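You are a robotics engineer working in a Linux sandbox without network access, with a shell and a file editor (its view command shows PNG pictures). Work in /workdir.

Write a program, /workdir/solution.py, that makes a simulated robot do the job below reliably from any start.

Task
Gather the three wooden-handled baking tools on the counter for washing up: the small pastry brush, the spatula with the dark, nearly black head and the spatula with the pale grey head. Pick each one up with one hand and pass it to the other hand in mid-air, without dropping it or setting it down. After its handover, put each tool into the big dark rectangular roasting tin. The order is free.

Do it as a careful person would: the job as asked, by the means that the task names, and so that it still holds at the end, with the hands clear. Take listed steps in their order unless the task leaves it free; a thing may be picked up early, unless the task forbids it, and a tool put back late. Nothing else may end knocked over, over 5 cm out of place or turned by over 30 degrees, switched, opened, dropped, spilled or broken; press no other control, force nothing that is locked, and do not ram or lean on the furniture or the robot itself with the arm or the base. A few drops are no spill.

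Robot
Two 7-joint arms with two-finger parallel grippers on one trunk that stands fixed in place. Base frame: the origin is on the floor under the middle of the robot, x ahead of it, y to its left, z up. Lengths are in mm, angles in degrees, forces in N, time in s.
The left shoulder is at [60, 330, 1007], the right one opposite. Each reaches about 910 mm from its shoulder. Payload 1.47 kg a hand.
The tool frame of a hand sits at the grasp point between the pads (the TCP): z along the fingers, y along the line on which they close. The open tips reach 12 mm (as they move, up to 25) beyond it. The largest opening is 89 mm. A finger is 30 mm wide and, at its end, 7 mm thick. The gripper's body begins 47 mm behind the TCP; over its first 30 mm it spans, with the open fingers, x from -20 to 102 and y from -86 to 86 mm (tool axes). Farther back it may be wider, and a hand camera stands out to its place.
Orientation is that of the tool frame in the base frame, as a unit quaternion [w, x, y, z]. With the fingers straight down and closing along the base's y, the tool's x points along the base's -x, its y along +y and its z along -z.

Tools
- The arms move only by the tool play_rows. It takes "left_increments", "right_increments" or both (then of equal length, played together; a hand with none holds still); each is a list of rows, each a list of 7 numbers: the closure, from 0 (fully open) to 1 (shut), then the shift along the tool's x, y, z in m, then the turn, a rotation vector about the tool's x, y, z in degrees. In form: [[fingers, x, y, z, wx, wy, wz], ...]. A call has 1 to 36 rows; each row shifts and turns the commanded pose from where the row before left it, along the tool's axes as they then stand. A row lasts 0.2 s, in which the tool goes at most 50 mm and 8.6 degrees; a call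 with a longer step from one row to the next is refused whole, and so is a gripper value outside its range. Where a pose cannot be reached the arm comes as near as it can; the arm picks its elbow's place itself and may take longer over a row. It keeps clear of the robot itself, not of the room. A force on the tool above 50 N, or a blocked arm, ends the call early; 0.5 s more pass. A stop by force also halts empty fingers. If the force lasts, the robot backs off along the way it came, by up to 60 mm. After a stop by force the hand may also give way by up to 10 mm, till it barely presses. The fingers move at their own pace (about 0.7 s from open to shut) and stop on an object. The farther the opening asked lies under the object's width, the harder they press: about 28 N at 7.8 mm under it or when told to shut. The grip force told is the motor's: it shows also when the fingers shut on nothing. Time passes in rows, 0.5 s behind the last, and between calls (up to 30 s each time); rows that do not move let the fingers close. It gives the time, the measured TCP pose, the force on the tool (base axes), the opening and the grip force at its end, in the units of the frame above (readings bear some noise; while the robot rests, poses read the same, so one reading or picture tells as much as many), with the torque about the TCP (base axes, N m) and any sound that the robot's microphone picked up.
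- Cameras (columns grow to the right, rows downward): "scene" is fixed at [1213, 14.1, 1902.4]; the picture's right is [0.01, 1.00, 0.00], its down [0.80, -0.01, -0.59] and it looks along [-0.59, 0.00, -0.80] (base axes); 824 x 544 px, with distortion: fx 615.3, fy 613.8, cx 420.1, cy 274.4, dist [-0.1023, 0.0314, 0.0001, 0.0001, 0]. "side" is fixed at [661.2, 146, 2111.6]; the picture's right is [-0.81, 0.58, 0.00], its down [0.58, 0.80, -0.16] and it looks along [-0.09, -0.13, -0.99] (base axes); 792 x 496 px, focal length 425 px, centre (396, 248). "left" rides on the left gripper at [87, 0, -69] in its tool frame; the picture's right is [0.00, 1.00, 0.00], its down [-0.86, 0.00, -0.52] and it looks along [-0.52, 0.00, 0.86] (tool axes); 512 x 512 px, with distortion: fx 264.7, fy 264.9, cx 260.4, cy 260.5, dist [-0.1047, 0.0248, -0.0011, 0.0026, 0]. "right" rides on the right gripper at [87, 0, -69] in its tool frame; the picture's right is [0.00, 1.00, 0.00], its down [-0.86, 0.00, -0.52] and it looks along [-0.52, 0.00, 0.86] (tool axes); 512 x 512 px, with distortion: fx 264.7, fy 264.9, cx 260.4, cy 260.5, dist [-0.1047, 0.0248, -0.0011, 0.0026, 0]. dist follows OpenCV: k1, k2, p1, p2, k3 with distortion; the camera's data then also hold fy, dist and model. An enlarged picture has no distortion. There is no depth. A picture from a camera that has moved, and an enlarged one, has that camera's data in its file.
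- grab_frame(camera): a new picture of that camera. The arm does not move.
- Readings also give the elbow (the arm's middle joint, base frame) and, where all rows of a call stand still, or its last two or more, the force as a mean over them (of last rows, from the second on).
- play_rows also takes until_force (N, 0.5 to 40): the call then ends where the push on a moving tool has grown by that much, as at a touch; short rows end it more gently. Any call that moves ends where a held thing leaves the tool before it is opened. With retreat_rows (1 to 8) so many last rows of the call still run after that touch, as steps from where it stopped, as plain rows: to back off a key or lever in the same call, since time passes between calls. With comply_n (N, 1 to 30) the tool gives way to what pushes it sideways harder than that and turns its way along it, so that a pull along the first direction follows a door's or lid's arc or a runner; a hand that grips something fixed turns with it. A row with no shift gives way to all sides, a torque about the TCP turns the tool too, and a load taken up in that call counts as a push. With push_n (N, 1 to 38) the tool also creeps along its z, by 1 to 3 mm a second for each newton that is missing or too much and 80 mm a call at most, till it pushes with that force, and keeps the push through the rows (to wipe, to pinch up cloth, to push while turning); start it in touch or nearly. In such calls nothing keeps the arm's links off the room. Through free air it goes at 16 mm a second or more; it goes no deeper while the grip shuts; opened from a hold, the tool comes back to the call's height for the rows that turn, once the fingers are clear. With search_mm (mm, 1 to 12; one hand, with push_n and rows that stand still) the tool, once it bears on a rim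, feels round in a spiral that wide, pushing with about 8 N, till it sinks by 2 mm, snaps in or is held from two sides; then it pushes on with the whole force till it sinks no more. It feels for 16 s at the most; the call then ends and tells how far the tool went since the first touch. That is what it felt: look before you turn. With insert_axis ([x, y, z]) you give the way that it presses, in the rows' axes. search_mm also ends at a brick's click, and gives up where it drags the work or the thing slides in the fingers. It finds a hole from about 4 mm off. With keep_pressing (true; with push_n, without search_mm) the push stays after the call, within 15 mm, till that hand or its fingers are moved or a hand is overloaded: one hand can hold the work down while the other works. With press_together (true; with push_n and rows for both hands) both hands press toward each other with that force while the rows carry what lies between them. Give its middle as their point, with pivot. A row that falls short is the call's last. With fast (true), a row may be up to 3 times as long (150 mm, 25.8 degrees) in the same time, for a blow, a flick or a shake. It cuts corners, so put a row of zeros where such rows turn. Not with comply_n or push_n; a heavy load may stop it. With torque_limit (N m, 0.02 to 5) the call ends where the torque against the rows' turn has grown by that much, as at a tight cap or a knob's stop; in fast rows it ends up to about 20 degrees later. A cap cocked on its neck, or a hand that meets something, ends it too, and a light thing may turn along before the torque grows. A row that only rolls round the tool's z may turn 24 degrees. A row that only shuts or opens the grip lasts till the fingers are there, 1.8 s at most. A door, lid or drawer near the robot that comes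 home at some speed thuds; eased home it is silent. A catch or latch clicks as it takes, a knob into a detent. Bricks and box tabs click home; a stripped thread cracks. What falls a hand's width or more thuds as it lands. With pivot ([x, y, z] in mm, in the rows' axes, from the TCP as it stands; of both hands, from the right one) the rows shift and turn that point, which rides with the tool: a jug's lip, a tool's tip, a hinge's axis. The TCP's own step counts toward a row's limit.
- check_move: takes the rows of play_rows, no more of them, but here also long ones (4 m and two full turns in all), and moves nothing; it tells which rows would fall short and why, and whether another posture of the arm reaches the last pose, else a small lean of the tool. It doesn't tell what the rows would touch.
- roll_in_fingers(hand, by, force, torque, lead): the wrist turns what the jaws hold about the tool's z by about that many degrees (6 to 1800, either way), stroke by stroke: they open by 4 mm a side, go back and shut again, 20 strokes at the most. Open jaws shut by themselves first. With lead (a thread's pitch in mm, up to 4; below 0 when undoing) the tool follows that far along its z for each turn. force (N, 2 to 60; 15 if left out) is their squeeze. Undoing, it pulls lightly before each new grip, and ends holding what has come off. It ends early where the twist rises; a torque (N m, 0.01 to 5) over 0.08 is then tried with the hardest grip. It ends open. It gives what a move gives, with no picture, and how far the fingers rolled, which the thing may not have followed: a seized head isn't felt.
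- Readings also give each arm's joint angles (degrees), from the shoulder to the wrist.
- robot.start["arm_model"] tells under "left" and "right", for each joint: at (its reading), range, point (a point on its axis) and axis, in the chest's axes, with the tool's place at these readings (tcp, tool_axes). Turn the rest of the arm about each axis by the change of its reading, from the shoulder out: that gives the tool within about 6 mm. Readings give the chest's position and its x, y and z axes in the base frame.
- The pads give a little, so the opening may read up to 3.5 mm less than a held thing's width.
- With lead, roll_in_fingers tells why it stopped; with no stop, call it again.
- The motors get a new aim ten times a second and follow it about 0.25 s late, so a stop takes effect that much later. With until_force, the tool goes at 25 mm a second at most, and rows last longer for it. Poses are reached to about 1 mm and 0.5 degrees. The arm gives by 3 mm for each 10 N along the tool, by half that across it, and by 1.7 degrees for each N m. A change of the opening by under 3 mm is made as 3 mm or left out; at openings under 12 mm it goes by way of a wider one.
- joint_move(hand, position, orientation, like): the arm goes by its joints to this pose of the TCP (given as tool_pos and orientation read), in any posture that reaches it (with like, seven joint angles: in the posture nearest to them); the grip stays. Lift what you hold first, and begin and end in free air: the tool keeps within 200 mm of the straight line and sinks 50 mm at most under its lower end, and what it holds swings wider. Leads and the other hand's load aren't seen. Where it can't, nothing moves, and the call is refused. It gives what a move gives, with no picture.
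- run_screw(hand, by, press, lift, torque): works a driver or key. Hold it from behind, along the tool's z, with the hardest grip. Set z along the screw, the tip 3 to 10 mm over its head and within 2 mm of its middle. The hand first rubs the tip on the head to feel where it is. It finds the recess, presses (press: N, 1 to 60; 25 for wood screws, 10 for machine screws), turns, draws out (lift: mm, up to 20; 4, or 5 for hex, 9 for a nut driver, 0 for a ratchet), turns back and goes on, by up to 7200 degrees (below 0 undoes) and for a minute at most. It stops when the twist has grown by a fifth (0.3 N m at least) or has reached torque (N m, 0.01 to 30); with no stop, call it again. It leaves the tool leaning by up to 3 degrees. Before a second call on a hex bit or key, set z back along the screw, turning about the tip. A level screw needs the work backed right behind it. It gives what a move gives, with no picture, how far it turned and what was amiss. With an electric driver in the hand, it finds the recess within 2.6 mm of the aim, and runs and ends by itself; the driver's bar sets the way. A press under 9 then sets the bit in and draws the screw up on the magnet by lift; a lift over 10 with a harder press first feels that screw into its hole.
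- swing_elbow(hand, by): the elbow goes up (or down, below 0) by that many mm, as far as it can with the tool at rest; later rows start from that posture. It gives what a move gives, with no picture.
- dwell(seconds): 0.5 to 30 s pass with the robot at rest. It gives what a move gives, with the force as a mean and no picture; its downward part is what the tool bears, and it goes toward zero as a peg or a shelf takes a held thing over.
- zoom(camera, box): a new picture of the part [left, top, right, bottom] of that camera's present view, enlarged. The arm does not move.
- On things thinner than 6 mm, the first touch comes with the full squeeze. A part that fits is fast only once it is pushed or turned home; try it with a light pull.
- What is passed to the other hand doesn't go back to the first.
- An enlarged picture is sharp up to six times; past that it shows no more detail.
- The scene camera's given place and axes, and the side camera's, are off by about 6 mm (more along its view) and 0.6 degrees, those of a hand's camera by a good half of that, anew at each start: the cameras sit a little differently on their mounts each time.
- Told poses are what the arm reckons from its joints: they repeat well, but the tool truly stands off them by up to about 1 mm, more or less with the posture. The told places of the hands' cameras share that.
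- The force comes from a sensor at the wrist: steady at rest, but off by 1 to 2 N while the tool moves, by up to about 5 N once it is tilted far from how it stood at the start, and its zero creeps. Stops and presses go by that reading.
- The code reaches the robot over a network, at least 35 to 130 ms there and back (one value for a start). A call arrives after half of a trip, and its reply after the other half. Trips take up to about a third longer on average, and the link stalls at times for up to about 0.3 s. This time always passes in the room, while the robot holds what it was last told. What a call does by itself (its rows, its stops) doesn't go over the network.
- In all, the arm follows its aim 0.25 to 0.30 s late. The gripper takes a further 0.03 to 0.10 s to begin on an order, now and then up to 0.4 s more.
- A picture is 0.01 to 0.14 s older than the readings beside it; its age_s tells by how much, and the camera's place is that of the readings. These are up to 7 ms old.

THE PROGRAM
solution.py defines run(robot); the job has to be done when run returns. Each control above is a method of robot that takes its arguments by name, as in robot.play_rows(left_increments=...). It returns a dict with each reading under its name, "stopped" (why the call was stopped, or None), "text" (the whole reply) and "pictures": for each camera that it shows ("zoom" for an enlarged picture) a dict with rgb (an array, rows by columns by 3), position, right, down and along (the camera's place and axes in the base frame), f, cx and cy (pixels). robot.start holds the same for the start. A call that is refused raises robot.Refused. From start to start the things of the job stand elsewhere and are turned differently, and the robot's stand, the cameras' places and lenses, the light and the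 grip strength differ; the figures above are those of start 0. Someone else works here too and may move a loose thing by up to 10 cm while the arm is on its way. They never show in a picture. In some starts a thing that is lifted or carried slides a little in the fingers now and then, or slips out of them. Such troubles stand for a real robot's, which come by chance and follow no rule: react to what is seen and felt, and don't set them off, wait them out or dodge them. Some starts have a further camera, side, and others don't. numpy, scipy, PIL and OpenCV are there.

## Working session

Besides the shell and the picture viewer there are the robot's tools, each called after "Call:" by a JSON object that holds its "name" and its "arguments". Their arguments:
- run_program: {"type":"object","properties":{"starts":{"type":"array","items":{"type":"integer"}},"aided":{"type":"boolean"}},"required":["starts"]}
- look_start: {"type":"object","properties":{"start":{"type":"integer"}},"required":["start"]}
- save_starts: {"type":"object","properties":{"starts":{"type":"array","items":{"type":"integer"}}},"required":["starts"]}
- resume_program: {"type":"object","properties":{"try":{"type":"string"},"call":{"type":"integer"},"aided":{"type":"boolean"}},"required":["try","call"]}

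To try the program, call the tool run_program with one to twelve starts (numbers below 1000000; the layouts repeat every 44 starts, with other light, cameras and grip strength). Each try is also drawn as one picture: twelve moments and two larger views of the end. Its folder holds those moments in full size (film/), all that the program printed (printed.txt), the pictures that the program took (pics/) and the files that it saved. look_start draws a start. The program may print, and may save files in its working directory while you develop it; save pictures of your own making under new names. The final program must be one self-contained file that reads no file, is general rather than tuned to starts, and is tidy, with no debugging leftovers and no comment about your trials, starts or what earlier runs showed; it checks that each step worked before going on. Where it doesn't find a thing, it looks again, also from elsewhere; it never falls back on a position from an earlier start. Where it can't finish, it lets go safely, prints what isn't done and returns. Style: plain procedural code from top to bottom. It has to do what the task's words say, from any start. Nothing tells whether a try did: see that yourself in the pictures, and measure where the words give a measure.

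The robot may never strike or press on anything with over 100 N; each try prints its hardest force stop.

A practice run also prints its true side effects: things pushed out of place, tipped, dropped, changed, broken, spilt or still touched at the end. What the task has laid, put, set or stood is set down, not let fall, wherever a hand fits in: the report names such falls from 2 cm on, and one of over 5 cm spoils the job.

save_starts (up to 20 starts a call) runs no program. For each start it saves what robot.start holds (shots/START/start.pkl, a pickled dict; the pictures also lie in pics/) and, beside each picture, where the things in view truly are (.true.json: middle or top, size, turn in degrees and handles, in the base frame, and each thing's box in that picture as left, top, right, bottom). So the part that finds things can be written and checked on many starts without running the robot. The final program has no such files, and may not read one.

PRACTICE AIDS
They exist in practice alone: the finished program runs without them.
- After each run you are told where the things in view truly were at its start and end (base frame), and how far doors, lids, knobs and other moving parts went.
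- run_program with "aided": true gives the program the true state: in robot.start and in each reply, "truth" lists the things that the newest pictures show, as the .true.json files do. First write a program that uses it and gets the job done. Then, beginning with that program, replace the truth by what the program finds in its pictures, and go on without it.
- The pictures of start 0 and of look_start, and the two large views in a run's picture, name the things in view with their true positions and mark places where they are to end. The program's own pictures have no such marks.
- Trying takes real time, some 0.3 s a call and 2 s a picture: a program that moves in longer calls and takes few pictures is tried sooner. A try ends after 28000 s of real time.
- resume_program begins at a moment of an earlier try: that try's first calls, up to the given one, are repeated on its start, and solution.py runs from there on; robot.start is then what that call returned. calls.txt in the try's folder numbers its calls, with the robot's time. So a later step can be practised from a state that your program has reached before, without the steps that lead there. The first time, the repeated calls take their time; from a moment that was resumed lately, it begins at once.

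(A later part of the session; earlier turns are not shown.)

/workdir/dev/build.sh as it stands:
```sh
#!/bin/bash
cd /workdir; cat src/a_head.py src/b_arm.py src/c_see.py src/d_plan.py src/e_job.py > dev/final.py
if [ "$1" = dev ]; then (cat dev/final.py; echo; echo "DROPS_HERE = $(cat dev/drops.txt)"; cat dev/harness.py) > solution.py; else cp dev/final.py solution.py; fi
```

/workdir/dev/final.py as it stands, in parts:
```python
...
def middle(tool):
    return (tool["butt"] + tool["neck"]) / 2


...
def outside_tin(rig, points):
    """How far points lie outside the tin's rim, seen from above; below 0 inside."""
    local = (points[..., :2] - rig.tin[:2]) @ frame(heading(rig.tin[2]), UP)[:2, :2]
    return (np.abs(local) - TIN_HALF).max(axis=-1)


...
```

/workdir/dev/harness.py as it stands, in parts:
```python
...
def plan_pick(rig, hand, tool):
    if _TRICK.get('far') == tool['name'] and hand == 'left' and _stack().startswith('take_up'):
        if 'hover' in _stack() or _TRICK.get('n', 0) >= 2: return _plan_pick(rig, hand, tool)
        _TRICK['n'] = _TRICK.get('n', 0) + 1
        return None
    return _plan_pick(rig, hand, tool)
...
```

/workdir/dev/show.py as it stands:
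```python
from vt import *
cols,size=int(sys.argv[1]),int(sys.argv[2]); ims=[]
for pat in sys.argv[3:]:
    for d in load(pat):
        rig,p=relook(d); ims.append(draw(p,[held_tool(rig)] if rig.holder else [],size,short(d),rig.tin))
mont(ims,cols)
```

Call:
{"name": "run_program", "arguments": {"starts": [182,174,97,136], "aided": true}}

```text
start 182: the program ran to its end; ended at 305 s after 187 calls; force stops 0; side effects: none; picture: runs/018_start182/film.png
truly, at the start (base frame, mm): pastry brush middle [754.0, -170.0, 923.0], turned -13.0 degrees; turkey roaster middle [700.0, -389.0, 955.0], turned 180.0 degrees; spatula middle [537.0, 30.0, 922.0], turned -69.0 degrees; spatula middle [763.0, 138.0, 922.0], turned -17.0 degrees
truly, at the end (base frame, mm): pastry brush middle [664.0, -395.0, 929.0], turned 0.0 degrees; turkey roaster middle [700.0, -389.0, 955.0], turned 180.0 degrees; spatula middle [699.0, -352.0, 926.0], turned 0.0 degrees; spatula middle [700.0, -432.0, 926.0], turned -1.0 degrees; sugar jar middle [579.0, 580.0, 962.0], turned 180.0 degrees
truly, parts that move: tortilla press lid turns from 0 (shut) to 100 (open) degrees: 100 at the start, 100 to 100 on the way, 100 at the end; spinner basket turns from 0 (shut) to 360 (open) degrees: -0 at the start, -0 to -0 on the way, -0 at the end; salad spinner crank turns from 0 (shut) to 360 (open) degrees: -0 at the start, -0 to -0 on the way, -0 at the end; salad spinner lid turns from 0 (shut) to 100 (open) degrees: -0 at the start, -0 to -0 on the way, -0 at the end
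(test: tin belief shifted (60, 40) )
(test: tin belief shifted (-30, -70) )
The dark spatula was passed to the right hand and lies in the tin.
The pale spatula was passed to the right hand and lies in the tin.
The pastry brush was passed to the right hand and lies in the tin.

start 174: the program ran to its end; ended at 348 s after 214 calls; force stops 0; side effects: none; picture: runs/018_start174/film.png
truly, at the start (base frame, mm): pastry brush middle [782.0, -127.0, 923.0], turned -22.0 degrees; turkey roaster middle [531.0, -382.0, 955.0], turned 2.0 degrees; spatula middle [570.0, 155.0, 922.0], turned -64.0 degrees; spatula middle [730.0, 389.0, 922.0], turned -1.0 degrees
truly, at the end (base frame, mm): pastry brush middle [521.0, -374.0, 927.0], turned 2.0 degrees; turkey roaster middle [531.0, -382.0, 955.0], turned 2.0 degrees; spatula middle [531.0, -317.0, 926.0], turned 2.0 degrees; spatula middle [539.0, -430.0, 926.0], turned 3.0 degrees; sugar jar middle [529.0, 580.0, 962.0], turned 180.0 degrees; paper towel roll middle [685.0, -648.0, 1077.0], turned 180.0 degrees
truly, parts that move: nut cracker lever turns from -60 (shut) to 0 (open) degrees: -60 at the start, -60 to -60 on the way, -60 at the end; tortilla press lid turns from 0 (shut) to 100 (open) degrees: 100 at the start, 100 to 100 on the way, 100 at the end; spinner basket turns from 0 (shut) to 360 (open) degrees: -0 at the start, -0 to -0 on the way, -0 at the end
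Setback: something is in the fingers' way at the pale spatula.
(test: tin belief shifted (-70, 0) )
(test: tin belief shifted (20, 25) )
The dark spatula was passed to the right hand and lies in the tin.
The pale spatula was passed to the right hand and lies in the tin.
The pastry brush was passed to the right hand and lies in the tin.

start 97: the program ran to its end; ended at 380 s after 214 calls; force stops 0; side effects: none; picture: runs/018_start97/film.png
truly, at the start (base frame, mm): pastry brush middle [783.0, 64.0, 923.0], turned 125.0 degrees; turkey roaster middle [750.0, -260.0, 955.0], turned 180.0 degrees; spatula middle [491.0, 94.0, 922.0], turned 76.0 degrees; spatula middle [800.0, 435.0, 922.0], turned 172.0 degrees
truly, at the end (base frame, mm): pastry brush middle [724.0, -233.0, 929.0], turned 180.0 degrees; turkey roaster middle [750.0, -260.0, 955.0], turned 180.0 degrees; spatula middle [719.0, -318.0, 926.0], turned -180.0 degrees; spatula middle [718.0, -275.0, 927.0], turned 180.0 degrees; sugar jar middle [579.0, 630.0, 962.0], turned 180.0 degrees
truly, parts that move: tortilla press lid turns from 0 (shut) to 100 (open) degrees: 100 at the start, 100 to 100 on the way, 100 at the end; nut cracker lever turns from -60 (shut) to 0 (open) degrees: -60 at the start, -60 to -60 on the way, -60 at the end; spinner basket turns from 0 (shut) to 360 (open) degrees: -0 at the start, -0 to -0 on the way, -0 at the end; salad spinner crank turns from 0 (shut) to 360 (open) degrees: -0 at the start, -0 to -0 on the way, -0 at the end; salad spinner lid turns from 0 (shut) to 100 (open) degrees: -0 at the start, -0 to -0 on the way, -0 at the end
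(test: tin belief shifted (0, -90) )
(test: tin belief shifted (-50, 50) )
Setback: the right hand can't get at the pastry brush.
Setback: the right hand can't get at the pastry brush.
The dark spatula was passed to the right hand and lies in the tin.
The pale spatula was passed to the right hand and lies in the tin.
The pastry brush was passed to the right hand and lies in the tin.

start 136: the program ran to its end; ended at 323 s after 188 calls; force stops 0; side effects: none; picture: runs/018_start136/film.png
truly, at the start (base frame, mm): pastry brush middle [800.0, 116.0, 923.0], turned 94.0 degrees; turkey roaster middle [530.0, -148.0, 955.0], turned 135.0 degrees; spatula middle [509.0, 367.0, 922.0], turned 146.0 degrees; spatula middle [734.0, 439.0, 922.0], turned 104.0 degrees; paper towel roll middle [685.0, -548.0, 1077.0], turned 180.0 degrees; paper towel stand middle [685.0, -548.0, 1072.0], turned 180.0 degrees
truly, at the end (base frame, mm): pastry brush middle [543.0, -161.0, 927.0], turned 135.0 degrees; turkey roaster middle [530.0, -148.0, 955.0], turned 135.0 degrees; spatula middle [494.0, -183.0, 926.0], turned 136.0 degrees; spatula middle [561.0, -112.0, 926.0], turned 136.0 degrees; paper towel roll middle [685.0, -548.0, 1077.0], turned 180.0 degrees
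truly, parts that move: tortilla press lid turns from 0 (shut) to 100 (open) degrees: 100 at the start, 100 to 100 on the way, 100 at the end; nut cracker lever turns from -60 (shut) to 0 (open) degrees: -60 at the start, -60 to -60 on the way, -60 at the end; salad spinner crank turns from 0 (shut) to 360 (open) degrees: -0 at the start, -0 to -0 on the way, -0 at the end; salad spinner lid turns from 0 (shut) to 100 (open) degrees: -0 at the start, -0 to -0 on the way, -0 at the end; spinner basket turns from 0 (shut) to 360 (open) degrees: -0 at the start, -0 to -0 on the way, -0 at the end
(test: tin belief shifted (80, 0) )
(test: tin belief shifted (0, 60) )
The dark spatula was passed to the right hand and lies in the tin.
The pale spatula was passed to the right hand and lies in the tin.
The pastry brush was passed to the right hand and lies in the tin.
```

```bash
cd /workdir; cp dev/final_016.py solution.py; for s in 182 174 97 136; do echo == $s; grep -A1 'left lookovertin' runs/018_start$s/log.txt | grep -v '^--' | cut -c1-90 | paste - -; grep 'has_moved' runs/018_start$s/log.txt | tr -d '\n' | sed 's/   = tin_has_moved//g'; echo; grep -c REFUSED runs/018_start$s/log.txt; done; n=$(grep -n "fingers' way" runs/018_start174/log.txt | head -1 | cut -d: -f1); sed -n "$((n-14)),$((n))p" runs/018_start174/log.txt | cut -c1-170; sed -n "$((n+20)),$((n+32))p" runs/018_start174/log.txt | grep identify | cut -c1-200; grep 'set_opening' runs/018_start97/log.txt | grep 'lay_in_tin' | cut -c1-150;  grep 'lower_into_tin>feel' runs/018_start97/log.txt | cut -c1-250 | sed 's/lay_in_tin>lower_into_tin>feel_toward>slide//'
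```

```text
== 182
56 PIC 14 left lookovertin counter 914.5 tin [758.0, -357.0, 6.0]	   = find_tin 0.76 [699.0, -350.7, 0.2]
58 PIC 15 left lookovertin counter 914.5 tin [699.0, -351.0, 0.0]	   = find_tin 0.72 [698.3, -404.7, 0.2]
60 PIC 16 left lookovertin counter 914.5 tin [698.0, -405.0, 0.0]	   = find_tin 0.81 [697.3, -401.7, 0.2]
170 PIC 36 left lookovertin counter 914.6 tin [669.0, -458.0, 6.0]	   = find_tin 0.70 [689.1, -398.7, 0.5]
172 PIC 37 left lookovertin counter 914.6 tin [689.0, -399.0, 0.0]	   = find_tin 0.80 [698.1, -400.6, -0.0]
 True False False True
1
== 174
142 PIC 35 left lookovertin counter 914.5 tin [461.0, -381.0, 8.0]	   = find_tin 1.11 [530.8, -380.2, 2.2]
144 PIC 36 left lookovertin counter 914.5 tin [531.0, -380.0, 2.0]	   = find_tin 1.00 [534.8, -380.0, 2.7]
197 PIC 45 left lookovertin counter 914.5 tin [552.0, -357.0, 8.0]	   = find_tin 0.82 [531.8, -380.0, 2.0]
199 PIC 46 left lookovertin counter 914.5 tin [532.0, -380.0, 2.0]	   = find_tin 0.96 [531.8, -380.0, 2.0]
 False False True True
0
== 97
56 PIC 14 left lookovertin counter 915.1 tin [749.0, -349.0, 5.0]	   = find_tin 0.96 [747.2, -258.9, 0.2]
58 PIC 15 left lookovertin counter 915.1 tin [747.0, -259.0, 0.0]	   = find_tin 0.99 [750.2, -258.9, 0.2]
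111 PIC 24 left lookovertin counter 915.2 tin [700.0, -209.0, 5.0]	   = find_tin 0.97 [749.7, -259.4, -0.0]
113 PIC 25 left lookovertin counter 915.2 tin [750.0, -259.0, -0.0]	   = find_tin 0.95 [749.7, -258.4, -0.0]
 True True False False
0
== 136
67 PIC 17 left lookovertin counter 915.1 tin [608.0, -146.0, -39.0]	   = find_tin 1.09 [528.6, -148.1, -44.3]
69 PIC 18 left lookovertin counter 915.1 tin [529.0, -148.0, -44.0]	   = find_tin 1.17 [529.3, -147.4, -44.3]
171 PIC 35 left lookovertin counter 915.2 tin [528.0, -86.0, -39.0]	   = find_tin 1.07 [529.1, -147.5, -44.5]
173 PIC 36 left lookovertin counter 915.2 tin [529.0, -148.0, -45.0]	   = find_tin 1.15 [529.1, -147.5, -44.5]
 True False False True
1
72 118.8 l take_up>pick_up>hover_over>stand_off>travel [684, 386, 1069] F [-0.4, -0.1, -0.1] w 35.7 88.7 q [-5, 36, 0, 50, 0, 94, -6]   
73 120.0 l take_up>pick_up>hover_over>set_opening [684, 386, 1069] F [-0.3, 0.0, -0.1] w 88.7 88.7 q [-5, 36, 0, 50, 0, 94, -6]   
74 PIC 19 left lookfor counter 914.5 tin [532.0, -383.0, 3.0]
   = identify 1 bars; spatula [699, 441, 922] 5 sc 4.8 cov 1.00 pale 0.8 | None | None
75 121.2 l take_up>pick_up>hover_over>stand_off>travel [702, 438, 1070] F [0.1, -0.1, -0.3] w 88.7 88.7 q [-9, 37, -1, 49, 1, 89, -5]   
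76 PIC 20 left lookfor counter 914.5 tin [532.0, -383.0, 3.0]
   = identify 1 bars; spatula [699, 443, 922] 6 sc 4.7 cov 0.99 pale 0.8 | None | None
77 122.2 l take_up>pick_up>hover_over>stand_off>travel [702, 441, 1070] F [0.0, 0.0, -0.3] w 88.7 88.7 q [-9, 37, -1, 50, 1, 89, -5]   
78 123.4 l take_up>pick_up>hover_over>set_opening [702, 440, 1070] F [0.0, 0.2, -0.2] w 35.7 88.7 q [-9, 37, -1, 50, 1, 89, -4]   
79 127.7 l take_up>pick_up>hover_over>feel_toward>slide [744, 448, 985] F [0.1, 0.2, 0.2] w 35.7 88.7 q [-9, 47, -1, 46, 1, 82, -5]   
80 PIC 21 left stillinplace counter 914.5 tin [532.0, -383.0, 3.0]
   = still_in_place True
81 129.0 l take_up>pick_up>feel_toward>slide [746, 448, 981] F [0.3, -1.0, 0.5] w 35.7 88.7 q [-9, 47, -1, 47, 1, 81, -4] stopped in row 2 (left hand): the force on the t
82 130.4 l take_up>pick_up>feel_toward>slide [746, 447, 981] F [-0.2, -0.9, 0.7] w 35.7 88.7 q [-9, 47, -2, 47, 1, 81, -4] stopped in row 4 (left hand): the force on the 
PRINT Setback: something is in the fingers' way at the pale spatula.
   = identify 3 bars; spatula [491, -320, 922] 2 sc 4.8 cov 1.00 pale -0.4 | spatula [701, 444, 922] 6 sc 4.8 cov 1.00 pale 0.9 | brush [760, -118, 922] -22 sc 4.4 cov 1.00 pale 1.0
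   = identify 1 bars; spatula [700, 441, 922] 5 sc 4.8 cov 1.00 pale 0.8 | None | None
66 124.3 r lay_in_tin>lay_in_tin>set_opening [754, -319, 972] F [0.3, -0.2, -0.1] w 88.7 25.2 q [1, 37, -1, 68, 0, 63, 1]   
69 128.7 r lay_in_tin>lay_in_tin>set_opening [700, -320, 1151] F [0.2, -0.3, -0.1] w 88.7 88.7 q [1, 31, -1, 48, 0, 90, 1]   
121 214.2 r lay_in_tin>lay_in_tin>set_opening [758, -276, 973] F [-0.2, -0.2, 0.2] w 88.4 25.2 q [5, 39, -1, 65, -1, 64, 5]   
124 219.1 r lay_in_tin>lay_in_tin>set_opening [694, -280, 1152] F [-0.1, -0.2, -0.2] w 88.4 88.7 q [5, 29, -1, 50, -1, 89, 5]   
207 370.0 r lay_in_tin>lay_in_tin>set_opening [757, -234, 969] F [0.0, -0.5, -0.3] w 88.7 25.2 q [9, 40, 0, 64, -2, 64, 9]   
210 374.6 r lay_in_tin>lay_in_tin>set_opening [694, -242, 1149] F [0.1, -0.9, -0.3] w 88.7 88.7 q [9, 30, 0, 49, -2, 89, 8]   
64 121.4 r lay_in_tin> [755, -318, 983] F [0.0, -0.2, -0.5] w 88.7 13.3 q [1, 37, -1, 66, 0, 65, 1]   | r inhand [-44, 0, 13] think [-38, 0, 13] z [929.0, 994.0]
65 123.2 r lay_in_tin> [754, -319, 971] F [0.2, 0.0, -0.4] w 88.7 13.3 q [1, 37, -1, 68, 0, 63, 1]   | r inhand [-43, 0, 14] think [-38, 0, 13] z [917.0, 982.0]
119 211.3 r lay_in_tin> [759, -278, 983] F [0.1, -0.4, -0.4] w 88.4 13.3 q [5, 39, -1, 63, 0, 66, 5]   | r inhand [-46, 1, 12] think [-42, 0, 13] z [927.0, 996.0]
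120 213.2 r lay_in_tin> [758, -276, 973] F [0.3, -0.1, 1.8] w 88.4 13.3 q [5, 39, -1, 64, 0, 65, 5]   | r inhand [-45, 0, 12] think [-42, 0, 13] z [918.0, 985.0]
204 366.6 r lay_in_tin> [758, -234, 981] F [0.0, -0.6, -0.6] w 88.7 13.6 q [8, 40, 0, 62, -2, 67, 9]   | r inhand [-40, 0, 13] think [-42, 0, 13] z [930.0, 989.0]
205 368.7 r lay_in_tin> [757, -234, 969] F [0.5, -0.3, 1.2] w 88.7 13.6 q [8, 40, 0, 63, -2, 66, 9]   | r inhand [-40, 0, 12] think [-42, 0, 13] z [923.0, 976.0]
```

View /workdir/runs/018_start97/film.png

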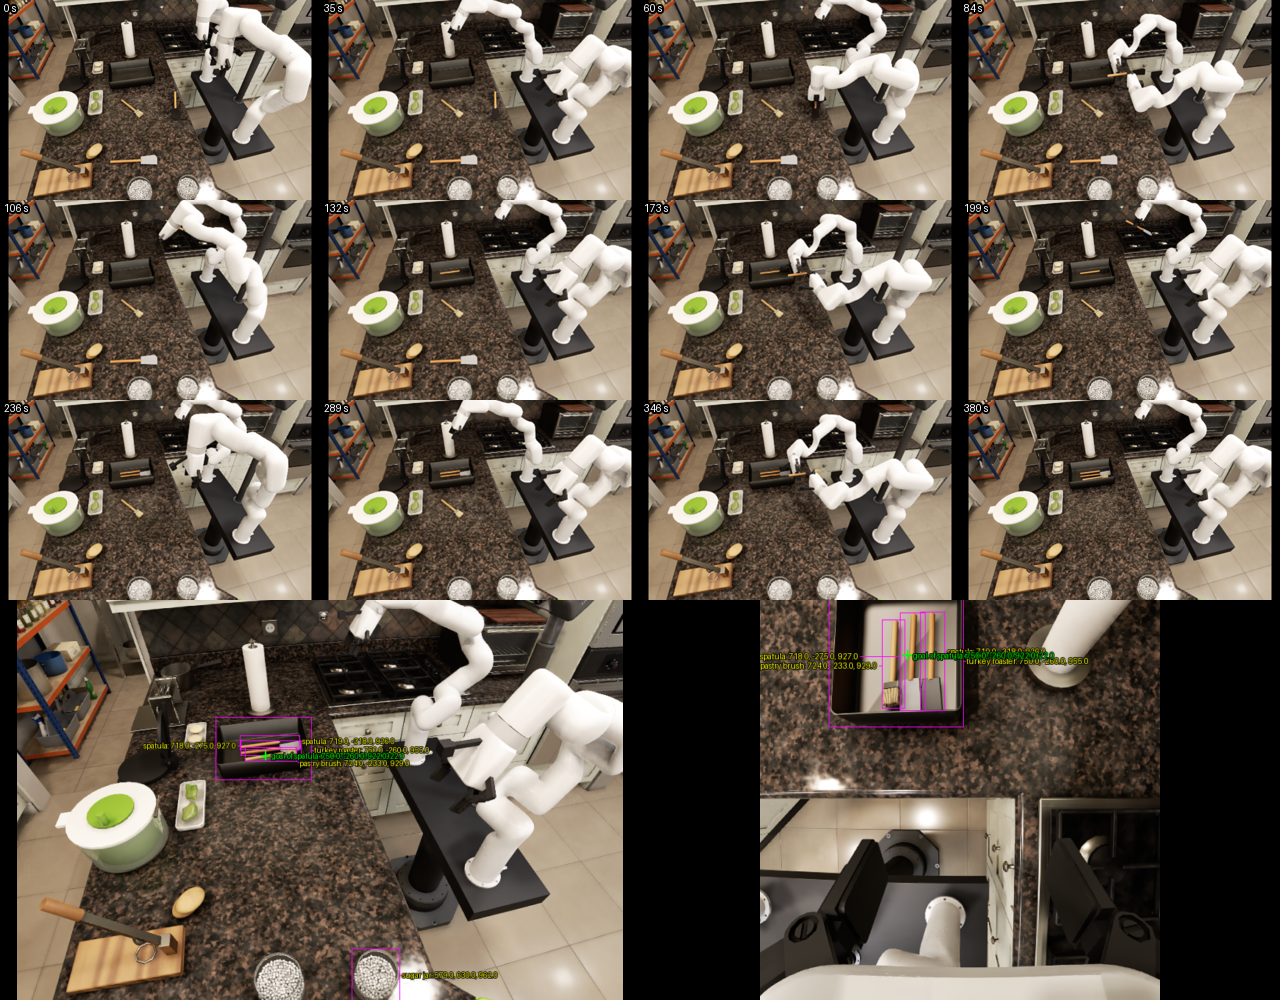

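```bash
cd /workdir; python dev/show.py 4 400 'runs/018_start174/data/01[7-9]*' 'runs/018_start174/data/02[01]*' 'runs/018_start174/data/03[0-1]*'; n=$(grep -n "fingers' way" runs/018_start174/log.txt | head -1 | cut -d: -f1); sed -n "$((n+26)),$((n+42))p" runs/018_start174/log.txt | cut -c1-150; grep REFUSED runs/018*/log.txt | cut -c1-260
```

```text
   = identify 3 bars; spatula [491, -320, 922] 2 sc 4.8 cov 1.00 pale -0.4 | spatula [701, 444, 922] 6 sc 4.8 cov 1.00 pale 0.9 | brush [760, -118, 92
105 172.7 l take_up>pick_up>hover_over>stand_off>travel [651, 437, 1150] F [0.4, -0.2, 0.1] w 88.7 88.7 q [-12, 28, 2, 49, -1, 97, -4]   
106 173.8 l take_up>pick_up>hover_over>stand_off>travel [665, 440, 1070] F [-0.3, -0.2, -0.1] w 88.7 88.7 q [-12, 25, 2, 68, -1, 82, -4]   
107 PIC 30 left lookfor counter 914.5 tin [531.0, -381.0, 2.0]
   = identify 1 bars; spatula [700, 441, 922] 5 sc 4.8 cov 1.00 pale 0.8 | None | None
108 174.9 l take_up>pick_up>hover_over>stand_off>travel [664, 438, 1070] F [-0.2, -0.1, -0.2] w 88.4 88.7 q [-12, 25, 2, 69, -1, 82, -4]   
109 176.1 l take_up>pick_up>hover_over>set_opening [664, 438, 1069] F [-0.4, 0.3, -0.1] w 36.5 88.7 q [-12, 25, 2, 69, -1, 82, -4]   
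110 180.0 l take_up>pick_up>hover_over>feel_toward>slide [672, 438, 985] F [0.0, 0.1, -0.1] w 36.5 88.7 q [-12, 26, 2, 81, -1, 68, -4]   
111 PIC 31 left stillinplace counter 914.5 tin [531.0, -381.0, 2.0]
   = still_in_place True
112 182.0 l take_up>pick_up>feel_toward>slide [674, 439, 952] F [-0.1, -0.1, 0.1] w 36.5 88.7 q [-12, 27, 2, 85, -1, 64, -4]   
113 184.8 l take_up>pick_up>feel_toward>slide [675, 439, 940] F [-0.2, -0.1, 0.4] w 36.5 88.7 q [-12, 28, 2, 85, -1, 62, -4] stopped in row 12 (left h
114 186.0 l take_up>pick_up>feel_toward>slide [675, 439, 940] F [-0.3, 0.0, 0.7] w 36.5 88.7 q [-12, 28, 2, 85, -1, 62, -4] stopped in row 3 (left han
115 187.6 l take_up>pick_up>set_opening [675, 439, 941] F [0.2, 0.2, 2.2] w 13.6 88.7 q [-12, 28, 2, 85, -1, 62, -4]   
116 189.1 l take_up>pick_up>slide [672, 438, 984] F [-0.3, 0.4, -0.9] w 13.6 88.7 q [-12, 26, 2, 81, -1, 68, -4]   | l inhand [62, 0, 25] think [62, 0
117 190.8 l take_up>pick_up>back_off>slide [663, 438, 1084] F [0.1, -0.1, -0.5] w 13.6 88.7 q [-12, 25, 2, 65, 0, 84, -4]   | l inhand [63, 1, 25] thi
118 193.2 l hand_over>present>travel [521, 101, 1114] F [0.0, 0.1, -0.6] w 13.6 88.7 q [27, 5, 1, 88, -3, 83, 33]   | l inhand [62, 1, 25] think [62, 
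runs/018_start136/log.txt:100 REFUSED hand_over>present>travel it found no way there; nothing moved [518.4930423598082, 138.80463817313628, 1115.214449616868]
runs/018_start182/log.txt:147 REFUSED hand_over>present>travel it found no way there; nothing moved [527.851828772975, 22.28218104106795, 1114.6203199152828]
```

View /workdir/viz/a.png

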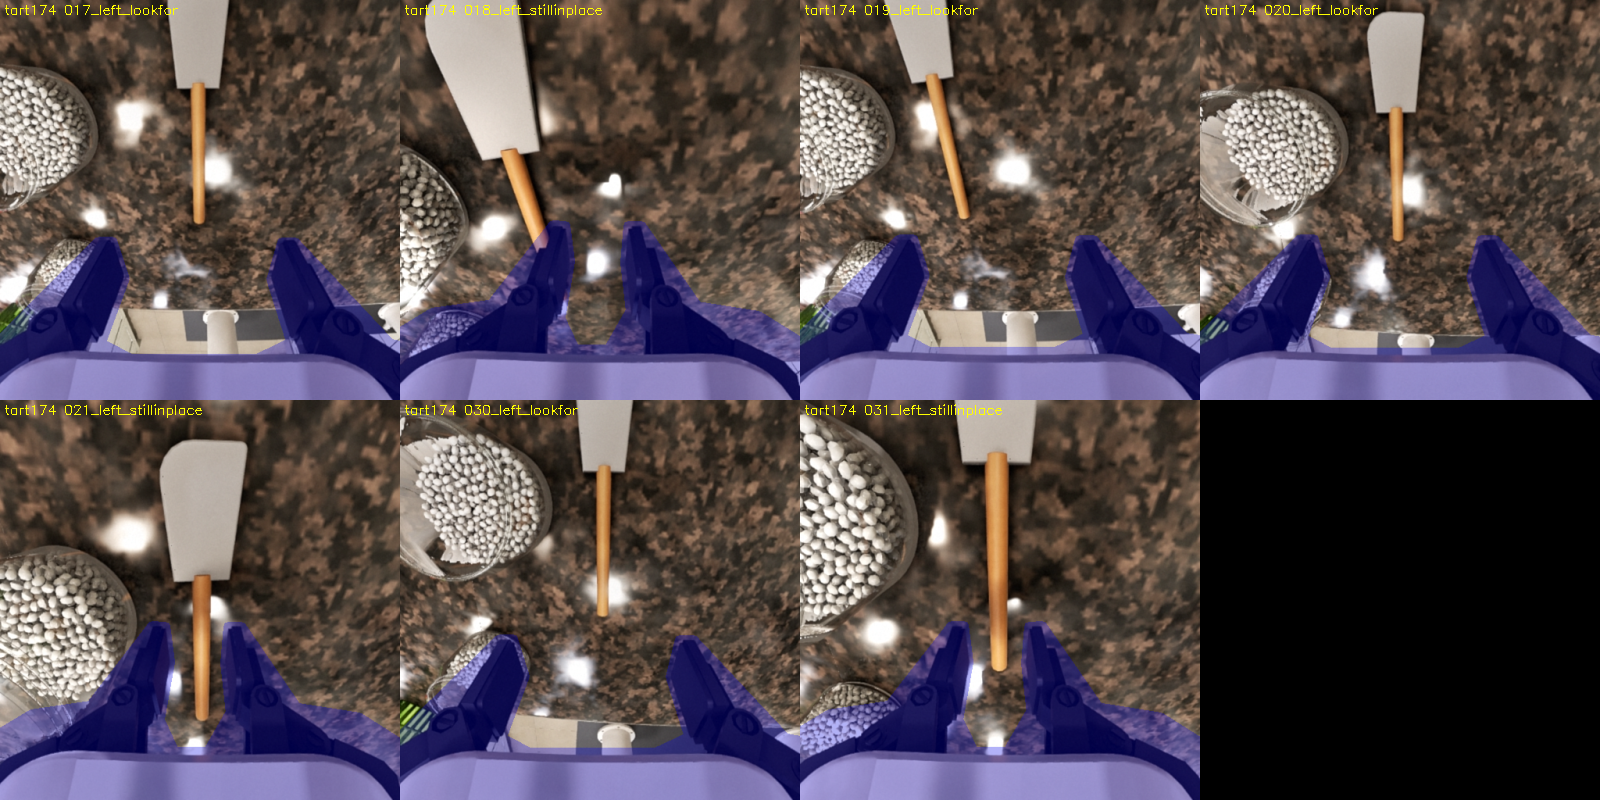

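```bash
cd /workdir; cat > dev/drops.txt <<'E'
{-226: {'far': 'pastry brush'}, -100: {'far': 'pastry brush'}, -119: {'far': 'dark spatula'},
 101: [('lower_into_tin>travel', 1), ('lower_into_tin>travel', 2), ('lower_into_tin>slide', 2)],
 102: [('pick_up>back_off', 1), ('lower_into_tin>travel', 1), ('present', 1), ('lower_into_tin>travel', 3)]}
E
sed -i "s/_TRICK.get('n', 0) >= 2/_TRICK.get('n', 0) >= (2 if 0 < outside_tin(rig, middle(tool)) < 60 and 0 else 1)/" dev/harness.py
python - <<'E'
import re
s=open('/workdir/dev/harness.py').read()
s=s.replace("(2 if 0 < outside_tin(rig, middle(tool)) < 60 and 0 else 1)","1")
open('/workdir/dev/harness.py','w').write(s)
E
dev/build.sh dev
```

```text
(no output)
```

Call:
{"name": "run_program", "arguments": {"starts": [226,100,119,101,102], "aided": true}}

```text
start 226: the program ran to its end; ended at 328 s after 191 calls; force stops 0; side effects: none; picture: runs/019_start226/film.png
truly, at the start (base frame, mm): pastry brush middle [754.0, -170.0, 923.0], turned -13.0 degrees; turkey roaster middle [700.0, -389.0, 955.0], turned -180.0 degrees; spatula middle [537.0, 30.0, 922.0], turned -69.0 degrees; spatula middle [763.0, 139.0, 922.0], turned -17.0 degrees
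truly, at the end (base frame, mm): pastry brush middle [691.0, -399.0, 927.0], turned 0.0 degrees; turkey roaster middle [700.0, -389.0, 955.0], turned -180.0 degrees; spatula middle [700.0, -338.0, 926.0], turned 0.0 degrees; spatula middle [700.0, -447.0, 926.0], turned 0.0 degrees; sugar jar middle [578.0, 580.0, 962.0], turned 180.0 degrees
truly, parts that move: tortilla press lid turns from 0 (shut) to 100 (open) degrees: 100 at the start, 100 to 100 on the way, 100 at the end; spinner basket turns from 0 (shut) to 360 (open) degrees: -0 at the start, -0 to -0 on the way, -0 at the end; salad spinner crank turns from 0 (shut) to 360 (open) degrees: -0 at the start, -0 to -0 on the way, -0 at the end; salad spinner lid turns from 0 (shut) to 100 (open) degrees: -0 at the start, -0 to -0 on the way, -0 at the end
The dark spatula was passed to the right hand and lies in the tin.
The pale spatula was passed to the right hand and lies in the tin.
The pastry brush was passed to the right hand and lies in the tin.

start 100: the program ran to its end; ended at 333 s after 191 calls; force stops 0; side effects: none; picture: runs/019_start100/film.png
truly, at the start (base frame, mm): pastry brush middle [479.0, -96.0, 923.0], turned 122.0 degrees; turkey roaster middle [583.0, -378.0, 955.0], turned 7.0 degrees; spatula middle [604.0, 73.0, 922.0], turned -163.0 degrees; spatula middle [439.0, 274.0, 922.0], turned 95.0 degrees
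truly, at the end (base frame, mm): pastry brush middle [587.0, -376.0, 927.0], turned -173.0 degrees; turkey roaster middle [583.0, -378.0, 955.0], turned 7.0 degrees; spatula middle [576.0, -328.0, 926.0], turned -173.0 degrees; spatula middle [589.0, -427.0, 926.0], turned -173.0 degrees; sugar jar middle [479.0, 580.0, 962.0], turned 180.0 degrees; paper towel roll middle [635.0, -648.0, 1077.0], turned 180.0 degrees
truly, parts that move: tortilla press lid turns from 0 (shut) to 100 (open) degrees: 100 at the start, 100 to 100 on the way, 100 at the end
The dark spatula was passed to the right hand and lies in the tin.
The pale spatula was passed to the right hand and lies in the tin.
The pastry brush was passed to the right hand and lies in the tin.

start 119: the program ran to its end; ended at 330 s after 194 calls; force stops 0; side effects: none; picture: runs/019_start119/film.png
truly, at the start (base frame, mm): pastry brush middle [675.0, -81.0, 923.0], turned -79.0 degrees; turkey roaster middle [629.0, -362.0, 955.0], turned 179.0 degrees; spatula middle [583.0, -49.0, 922.0], turned 90.0 degrees; spatula middle [653.0, 271.0, 922.0], turned 9.0 degrees
truly, at the end (base frame, mm): pastry brush middle [624.0, -370.0, 927.0], turned -2.0 degrees; turkey roaster middle [629.0, -362.0, 955.0], turned 179.0 degrees; spatula middle [631.0, -320.0, 926.0], turned -1.0 degrees; spatula middle [628.0, -431.0, 926.0], turned -2.0 degrees; sugar jar middle [578.0, 630.0, 962.0], turned 180.0 degrees
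The dark spatula was passed to the right hand and lies in the tin.
The pale spatula was passed to the right hand and lies in the tin.
The pastry brush was passed to the right hand and lies in the tin.

start 101: the program ran to its end; ended at 313 s after 186 calls; force stops 0; side effects: none; picture: runs/019_start101/film.png
truly, at the start (base frame, mm): pastry brush middle [720.0, 155.0, 923.0], turned 69.0 degrees; turkey roaster middle [550.0, -320.0, 955.0], turned -5.0 degrees; spatula middle [459.0, 47.0, 922.0], turned 131.0 degrees; spatula middle [609.0, 135.0, 922.0], turned -96.0 degrees
truly, at the end (base frame, mm): pastry brush middle [545.0, -317.0, 927.0], turned -5.0 degrees; turkey roaster middle [550.0, -320.0, 955.0], turned -5.0 degrees; spatula middle [503.0, -254.0, 962.0], turned 177.0 degrees; spatula middle [538.0, -369.0, 926.0], turned -6.0 degrees; paper towel roll middle [635.0, -598.0, 1077.0], turned 180.0 degrees; sugar jar middle [479.0, 630.0, 962.0], turned 180.0 degrees
truly, parts that move: tortilla press lid turns from 0 (shut) to 100 (open) degrees: 100 at the start, 100 to 100 on the way, 100 at the end; salad spinner crank turns from 0 (shut) to 360 (open) degrees: -0 at the start, -0 to -0 on the way, -0 at the end; salad spinner lid turns from 0 (shut) to 100 (open) degrees: -0 at the start, -0 to -0 on the way, -0 at the end; spinner basket turns from 0 (shut) to 360 (open) degrees: -0 at the start, -0 to -0 on the way, -0 at the end
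(test: drop at ['lay_in_tin', 'lower_into_tin', 'travel'] )
Setback: the right hand no longer holds the handle.
(test: drop at ['lay_in_tin', 'lower_into_tin', 'travel'] )
Setback: the right hand no longer holds the handle.
The dark spatula was passed to the right hand and lies in the tin.
The pale spatula was passed to the right hand and lies in the tin.
The pastry brush was passed to the right hand and lies in the tin.

start 102: the program ran to its end; ended at 514 s after 293 calls; force stops 0; side effects: pastry brush was dropped, not set down; spatula was dropped, not set down; picture: runs/019_start102/film.png
truly, at the start (base frame, mm): pastry brush middle [771.0, -3.0, 923.0], turned 123.0 degrees; turkey roaster middle [605.0, -300.0, 955.0], turned -175.0 degrees; spatula middle [520.0, 245.0, 922.0], turned -59.0 degrees; spatula middle [722.0, 323.0, 922.0], turned 49.0 degrees
truly, at the end (base frame, mm): pastry brush middle [564.0, -212.0, 932.0], turned -175.0 degrees; turkey roaster middle [605.0, -300.0, 955.0], turned -175.0 degrees; spatula middle [603.0, -228.0, 926.0], turned 10.0 degrees; spatula middle [608.0, -357.0, 926.0], turned 5.0 degrees; sugar jar middle [579.0, 630.0, 962.0], turned 180.0 degrees
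truly, parts that move: nut cracker lever turns from -60 (shut) to 0 (open) degrees: -60 at the start, -60 to -60 on the way, -60 at the end; spinner basket turns from 0 (shut) to 360 (open) degrees: -0 at the start, -0 to -0 on the way, -0 at the end; salad spinner crank turns from 0 (shut) to 360 (open) degrees: -0 at the start, -0 to -0 on the way, -0 at the end; salad spinner lid turns from 0 (shut) to 100 (open) degrees: -0 at the start, -0 to -0 on the way, -0 at the end; tortilla press lid turns from 0 (shut) to 100 (open) degrees: 100 at the start, 100 to 100 on the way, 100 at the end
(test: drop at ['pick_up', 'back_off', 'slide'] )
Setback: the left hand no longer holds the handle.
(test: drop at ['lay_in_tin', 'lower_into_tin', 'travel'] )
Setback: the right hand no longer holds the handle.
(test: drop at ['hand_over', 'present', 'travel'] )
Setback: the left hand no longer holds the handle.
(test: drop at ['lay_in_tin', 'lower_into_tin', 'travel'] )
Setback: the right hand no longer holds the handle.
The dark spatula was passed to the right hand and lies in the tin.
The pale spatula was passed to the right hand and lies in the tin.
Not done: the pastry brush wasn't found.
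```

```bash
cd /workdir && cat dev/build.sh && wc -l src/*.py && ls runs | tail -30
```

```text
#!/bin/bash
cd /workdir; cat src/a_head.py src/b_arm.py src/c_see.py src/d_plan.py src/e_job.py > dev/final.py
if [ "$1" = dev ]; then (cat dev/final.py; echo; echo "DROPS_HERE = $(cat dev/drops.txt)"; cat dev/harness.py) > solution.py; else cp dev/final.py solution.py; fi
  120 src/a_head.py
  155 src/b_arm.py
  299 src/c_see.py
   98 src/d_plan.py
  370 src/e_job.py
 1042 total
016_start35
016_start36
016_start37
016_start38
016_start39
016_start40
016_start41
016_start42
016_start43
017_start108
017_start111
017_start118
017_start130
017_start137
017_start138
017_start85
017_start86
017_start91
017_start92
017_start93
017_start94
018_start136
018_start174
018_start182
018_start97
019_start100
019_start101
019_start102
019_start119
019_start226
```

```bash
cd /workdir && cat src/a_head.py src/b_arm.py
```

```text
"""Pass the three baking tools from hand to hand and lay them in the roasting tin. Lengths are in mm."""
import itertools
import warnings
from contextlib import suppress
from types import SimpleNamespace

import cv2
import numpy as np
from scipy.optimize import least_squares
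from scipy.spatial.transform import Rotation

# A tool's handle runs from its butt to its neck, where the head begins.
TOOLS = (("dark spatula", "spatula", -1), ("pale spatula", "spatula", 1), ("pastry brush", "brush", 0))
ENDS = ("butt", "neck")
HANDLE = {"brush": 145, "spatula": 162}
HEAD = {"brush": 56, "spatula": 78}
HEAD_HALF_WIDTH = {"brush": 20, "spatula": 27}
HANDLE_RADIUS = 7
TIN_HALF = np.array([168.0, 124.0])
TIN_HEIGHT = 80
TIN_TAPER = 7
TIN_WALL = 4

FULL_OPENING, PICK_OPENING, TAKE_OPENING, RELEASE_OPENING = 88.8, 36, 50, 25
FINGERTIP = 24.5
WRIST_BACK, WRIST_SIDE, ARM_SPAN = 247, 76, 643
GRIP_SPACING = 56
TAKE_DEPTH = 12
FLOOR_GAP = 4
SIDE_LANE = 66
CARRY_HEIGHT = 200
LOOKOUT_ABOVE_CHEST = 258
WORKSPACE, WORKSPACE_HALF = np.array([660.0, 0.0]), np.array([400.0, 720.0])
ATTEMPTS = 6

# Places to look from, for the left hand (the right one mirrors them): x, y, yaw and lean in degrees.
LOOKOUTS = ((480, 260, 0, 0), (520, 300, 50, 33), (560, 170, -45, 33))
MORE_LOOKOUTS = ((400, 420, 20, 33), (600, 300, 0, 45), (440, 60, -20, 20))

AHEAD, LEFTWARD, UP = np.eye(3)
SIDE = {"left": 1, "right": -1}
OTHER = {"left": "right", "right": "left"}


class Setback(Exception):
    """A step didn't work out."""


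# ---------------------------------------------------------------- geometry

def unit(v):
    return v / np.linalg.norm(v, axis=-1, keepdims=True)


def heading(angle):
    return np.array([np.cos(angle), np.sin(angle), 0.0])


def frame(x, z):
    """Axes as columns: z as given, x as near to the given one as it can be."""
    z = unit(np.asarray(z, float))
    x = unit(x - z * np.dot(x, z))
    return np.column_stack([x, np.cross(z, x), z])


def leaning_frame(yaw, lean):
    """A hand's axes with its camera toward yaw and its fingers leaning that way from straight down."""
    outward = heading(np.radians(yaw))
    return frame(outward, outward * np.sin(np.radians(lean)) - UP * np.cos(np.radians(lean)))


def middle(tool):
    return (tool["butt"] + tool["neck"]) / 2


def direction(tool):
    return unit(tool["neck"] - tool["butt"])


def tool_outline(tool):
    """Points on the edges of a tool that lies flat in its frame, the handle's first."""
    half_width = HEAD_HALF_WIDTH[tool["kind"]]
    across = unit(np.cross(UP, direction(tool)))
    handle = np.linspace(tool["butt"], tool["neck"], 14)
    head = np.linspace(tool["neck"], tool["neck"] + HEAD[tool["kind"]] * direction(tool), 7)
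    strips = ((handle, HANDLE_RADIUS), (head, half_width), (head, half_width / 3))
    return np.vstack([line + side * width * across for line, width in strips for side in (1, -1)])


def hand_outline(opening):
    """Points on the edges of the fingers, the gripper's body and its camera, in the tool frame."""
    y = opening / 2
    finger = np.array([(15, y + 7, FINGERTIP), (15, y + 14, -15), (8, y + 51, -45), (30, 52, -50), (38, 50, -150)])
    camera = np.array([(73, 15, -78), (97, 15, -66), (108, 15, -86)])
    back = np.array([(-30, 52, -50), (-55, 16, -85)])
    edges = [edge * (1, side, 1) for edge in (finger, finger * (-1, 1, 1), camera, back) for side in (1, -1)]
    return np.vstack([np.linspace(a, b, 5) for edge in edges for a, b in zip(edge, edge[1:])])


def outside_tin(rig, points):
    """How far points lie outside the tin's rim, seen from above; below 0 inside."""
    local = (points[..., :2] - rig.tin[:2]) @ frame(heading(rig.tin[2]), UP)[:2, :2]
    return (np.abs(local) - TIN_HALF).max(axis=-1)


def gaps_to(tools, points):
    """How far points lie from the nearest of these tools, seen from above; below 0 over one."""
    gaps = np.full(points.shape[:-1], np.inf)
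    for tool in tools:
        local = (points - tool["neck"]) @ frame(direction(tool), UP)[:, :2]
        kind = tool["kind"]
        for length, half_width in ((-HANDLE[kind], HANDLE_RADIUS), (HEAD[kind], HEAD_HALF_WIDTH[kind])):
            gaps = np.minimum(gaps, (np.abs(local - (length / 2, 0)) - (abs(length) / 2, half_width)).max(axis=-1))
    return gaps


def in_tin(rig, tool):
    return "neck" in tool and max(outside_tin(rig, tool[end]) for end in ENDS) < 0


# ---------------------------------------------------------------- arms

def pose(rig, hand):
    w, x, y, z = rig.now[hand + "_orientation"]
    return np.array(rig.now[hand + "_tool_pos"], float), Rotation.from_quat([x, y, z, w]).as_matrix()


def forward_kinematics(rig, hand, angles):
    """The tool's place and axes, and a point on each joint's axis with its direction."""
    start = rig.robot.start
    model = start["arm_model"][hand]
    turn, shift = np.array(start["chest axes"]).T, np.array(start["chest position"])
    points, axes = [], []
    for axis, point, change in zip(np.array(model["axis"]), np.array(model["point"]), angles - model["at"]):
        points.append(turn @ point + shift)
        axes.append(turn @ axis)
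        joint = Rotation.from_rotvec(axis * change, degrees=True).as_matrix()
        shift = shift + turn @ (point - joint @ point)
        turn = turn @ joint
    return turn @ model["tcp"] + shift, turn @ np.array(model["tool_axes"]).T, np.array(points), np.array(axes)


def elbow_up_posture(rig, hand, position, axes):
    """Joint angles for this pose with the third joint at zero, which keeps the elbow high above the counter."""
    angles = np.array([0.0, 10, 0, 90, 0, 80, 0])
    free = [0, 1, 3, 4, 5, 6]
    for _ in range(60):
        at, turned, points, joint_axes = forward_kinematics(rig, hand, angles)
        error = np.r_[position - at, 300 * Rotation.from_matrix(axes @ turned.T).as_rotvec()]
        jacobian = np.hstack([np.cross(joint_axes, at - points), 300 * joint_axes]).T[:, free]
        step = np.linalg.solve(jacobian.T @ jacobian + 400 * np.eye(6), jacobian.T @ error)
        angles[free] += np.degrees(step) * 0.3 / max(0.3, np.abs(step).max())
    angles[6] = (angles[6] + 180) % 360 - 180
    return angles


def shoulder(rig, hand):
    start = rig.robot.start
    return start["chest position"] + np.array(start["chest axes"]).T @ start["arm_model"][hand]["point"][0]


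def overreach(rig, hand, position, axes):
    """By how much a pose lies beyond the arm's reach; below 0 within it."""
    fingers = axes[..., 2]
    to_shoulder = shoulder(rig, hand) - (position - WRIST_BACK * fingers)
    along = np.sum(to_shoulder * fingers, axis=-1)
    across = np.sqrt(np.sum(to_shoulder ** 2, axis=-1) - along ** 2)
    return np.hypot(along, across - WRIST_SIDE) - ARM_SPAN


def pulled_in(rig, hand, position, axes):
    """The position, drawn level toward the shoulder till the arm reaches it."""
    inward = unit((shoulder(rig, hand) - position) * [1, 1, 0])
    for _ in range(60):
        if overreach(rig, hand, position, axes) < -8:
            break
        position = position + 5 * inward
    return position


def holds(rig, hand):
    return rig.closure[hand] == 1 and 8 < rig.now[hand + "_gripper_width"] < 19


def take_reply(rig, reply):
    rig.now = reply
    if rig.holder and not holds(rig, rig.holder):
        raise Setback(f"the {rig.holder} hand no longer holds the handle")


def slide(rig, hand, position, axes=None, step=25.0, **options):
    """Move in a straight line, with any options of play_rows. Gives the way that is left."""
    at, turned = pose(rig, hand)
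    turn = np.zeros(3) if axes is None else Rotation.from_matrix(turned.T @ axes).as_rotvec(degrees=True)
    count = int(max(np.linalg.norm(position - at) / step, np.linalg.norm(turn) / 6)) + 1
    rows = []
    for _ in range(count):
        shift = turned.T @ (position - at) / count / 1000
        rows.append([rig.closure[hand], *shift.tolist(), *(turn / count).tolist()])
        turned = turned @ Rotation.from_rotvec(turn / count, degrees=True).as_matrix()
    for first in range(0, count, 36):
        take_reply(rig, rig.robot.play_rows(**{hand + "_increments": rows[first:first + 36]}, **options))
        if rig.now["stopped"]:
            break
    return np.linalg.norm(pose(rig, hand)[0] - position)


def feel_toward(rig, hand, position, step=12.0, guard=5):
    """Move gently till the position is reached or a touch repeats itself. Gives the way that is left."""
    left = np.inf
    for _ in range(4):
        before, left = left, slide(rig, hand, position, step=step, until_force=guard)
        if not rig.now["stopped"] or left > before - 1:
            break
        step = min(step, 2.0)
    return left


def travel(rig, hand, position, axes):
    """Move through free air, as near to the position as the arm reaches: by the joints, else in a straight line."""
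    position = pulled_in(rig, hand, np.array(position, float), axes)
    x, y, z, w = Rotation.from_matrix(axes).as_quat().tolist()
    like = elbow_up_posture(rig, hand, position, axes).tolist()
    try:
        reply = rig.robot.joint_move(hand=hand, position=position.tolist(), orientation=[w, x, y, z], like=like)
        take_reply(rig, reply)
    except rig.robot.Refused:
        slide(rig, hand, position, axes)
    if np.linalg.norm(pose(rig, hand)[0] - position) > 10:
        raise Setback(f"the {hand} arm stopped short")


def set_opening(rig, hand, opening):
    if rig.closure[hand] != 1 - opening / FULL_OPENING:
        rig.closure[hand] = 1 - opening / FULL_OPENING
        take_reply(rig, rig.robot.play_rows(**{hand + "_increments": [[rig.closure[hand], 0, 0, 0, 0, 0, 0]]}))


def back_off(rig, hand, distance):
    at, axes = pose(rig, hand)
    slide(rig, hand, pulled_in(rig, hand, at - distance * axes[:, 2], axes))


def rise(rig, hand, distance):
    at, axes = pose(rig, hand)
    slide(rig, hand, pulled_in(rig, hand, at + distance * UP, axes))


def rest(rig, hand):
    position = np.array([380, 390 * SIDE[hand], rig.lookout])
    if np.linalg.norm(pose(rig, hand)[0] - position) > 10:
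        travel(rig, hand, position, leaning_frame(0, 30))
    if hand != rig.holder:
        set_opening(rig, hand, FULL_OPENING)


def held_tool(rig):
    """The tool in the hand, in the base frame."""
    at, axes = pose(rig, rig.holder)
    return dict(rig.held, **{end: at + axes @ rig.held[end] for end in ENDS})


def levelling(held):
    """The turn of the hand about its closing line that brings the held handle on to its x."""
    along = direction(held) * np.sign(direction(held)[0])
    return frame(along, np.cross(along, LEFTWARD)).T


def note_grip(rig, hand, tool):
    """Remember how the tool sits in this hand; the pads have centred it between them."""
    at, axes = pose(rig, hand)
    rig.holder = hand
    rig.held = dict(tool, **{end: (tool[end] - at) @ axes * [1, 0, 1] for end in ENDS})
```

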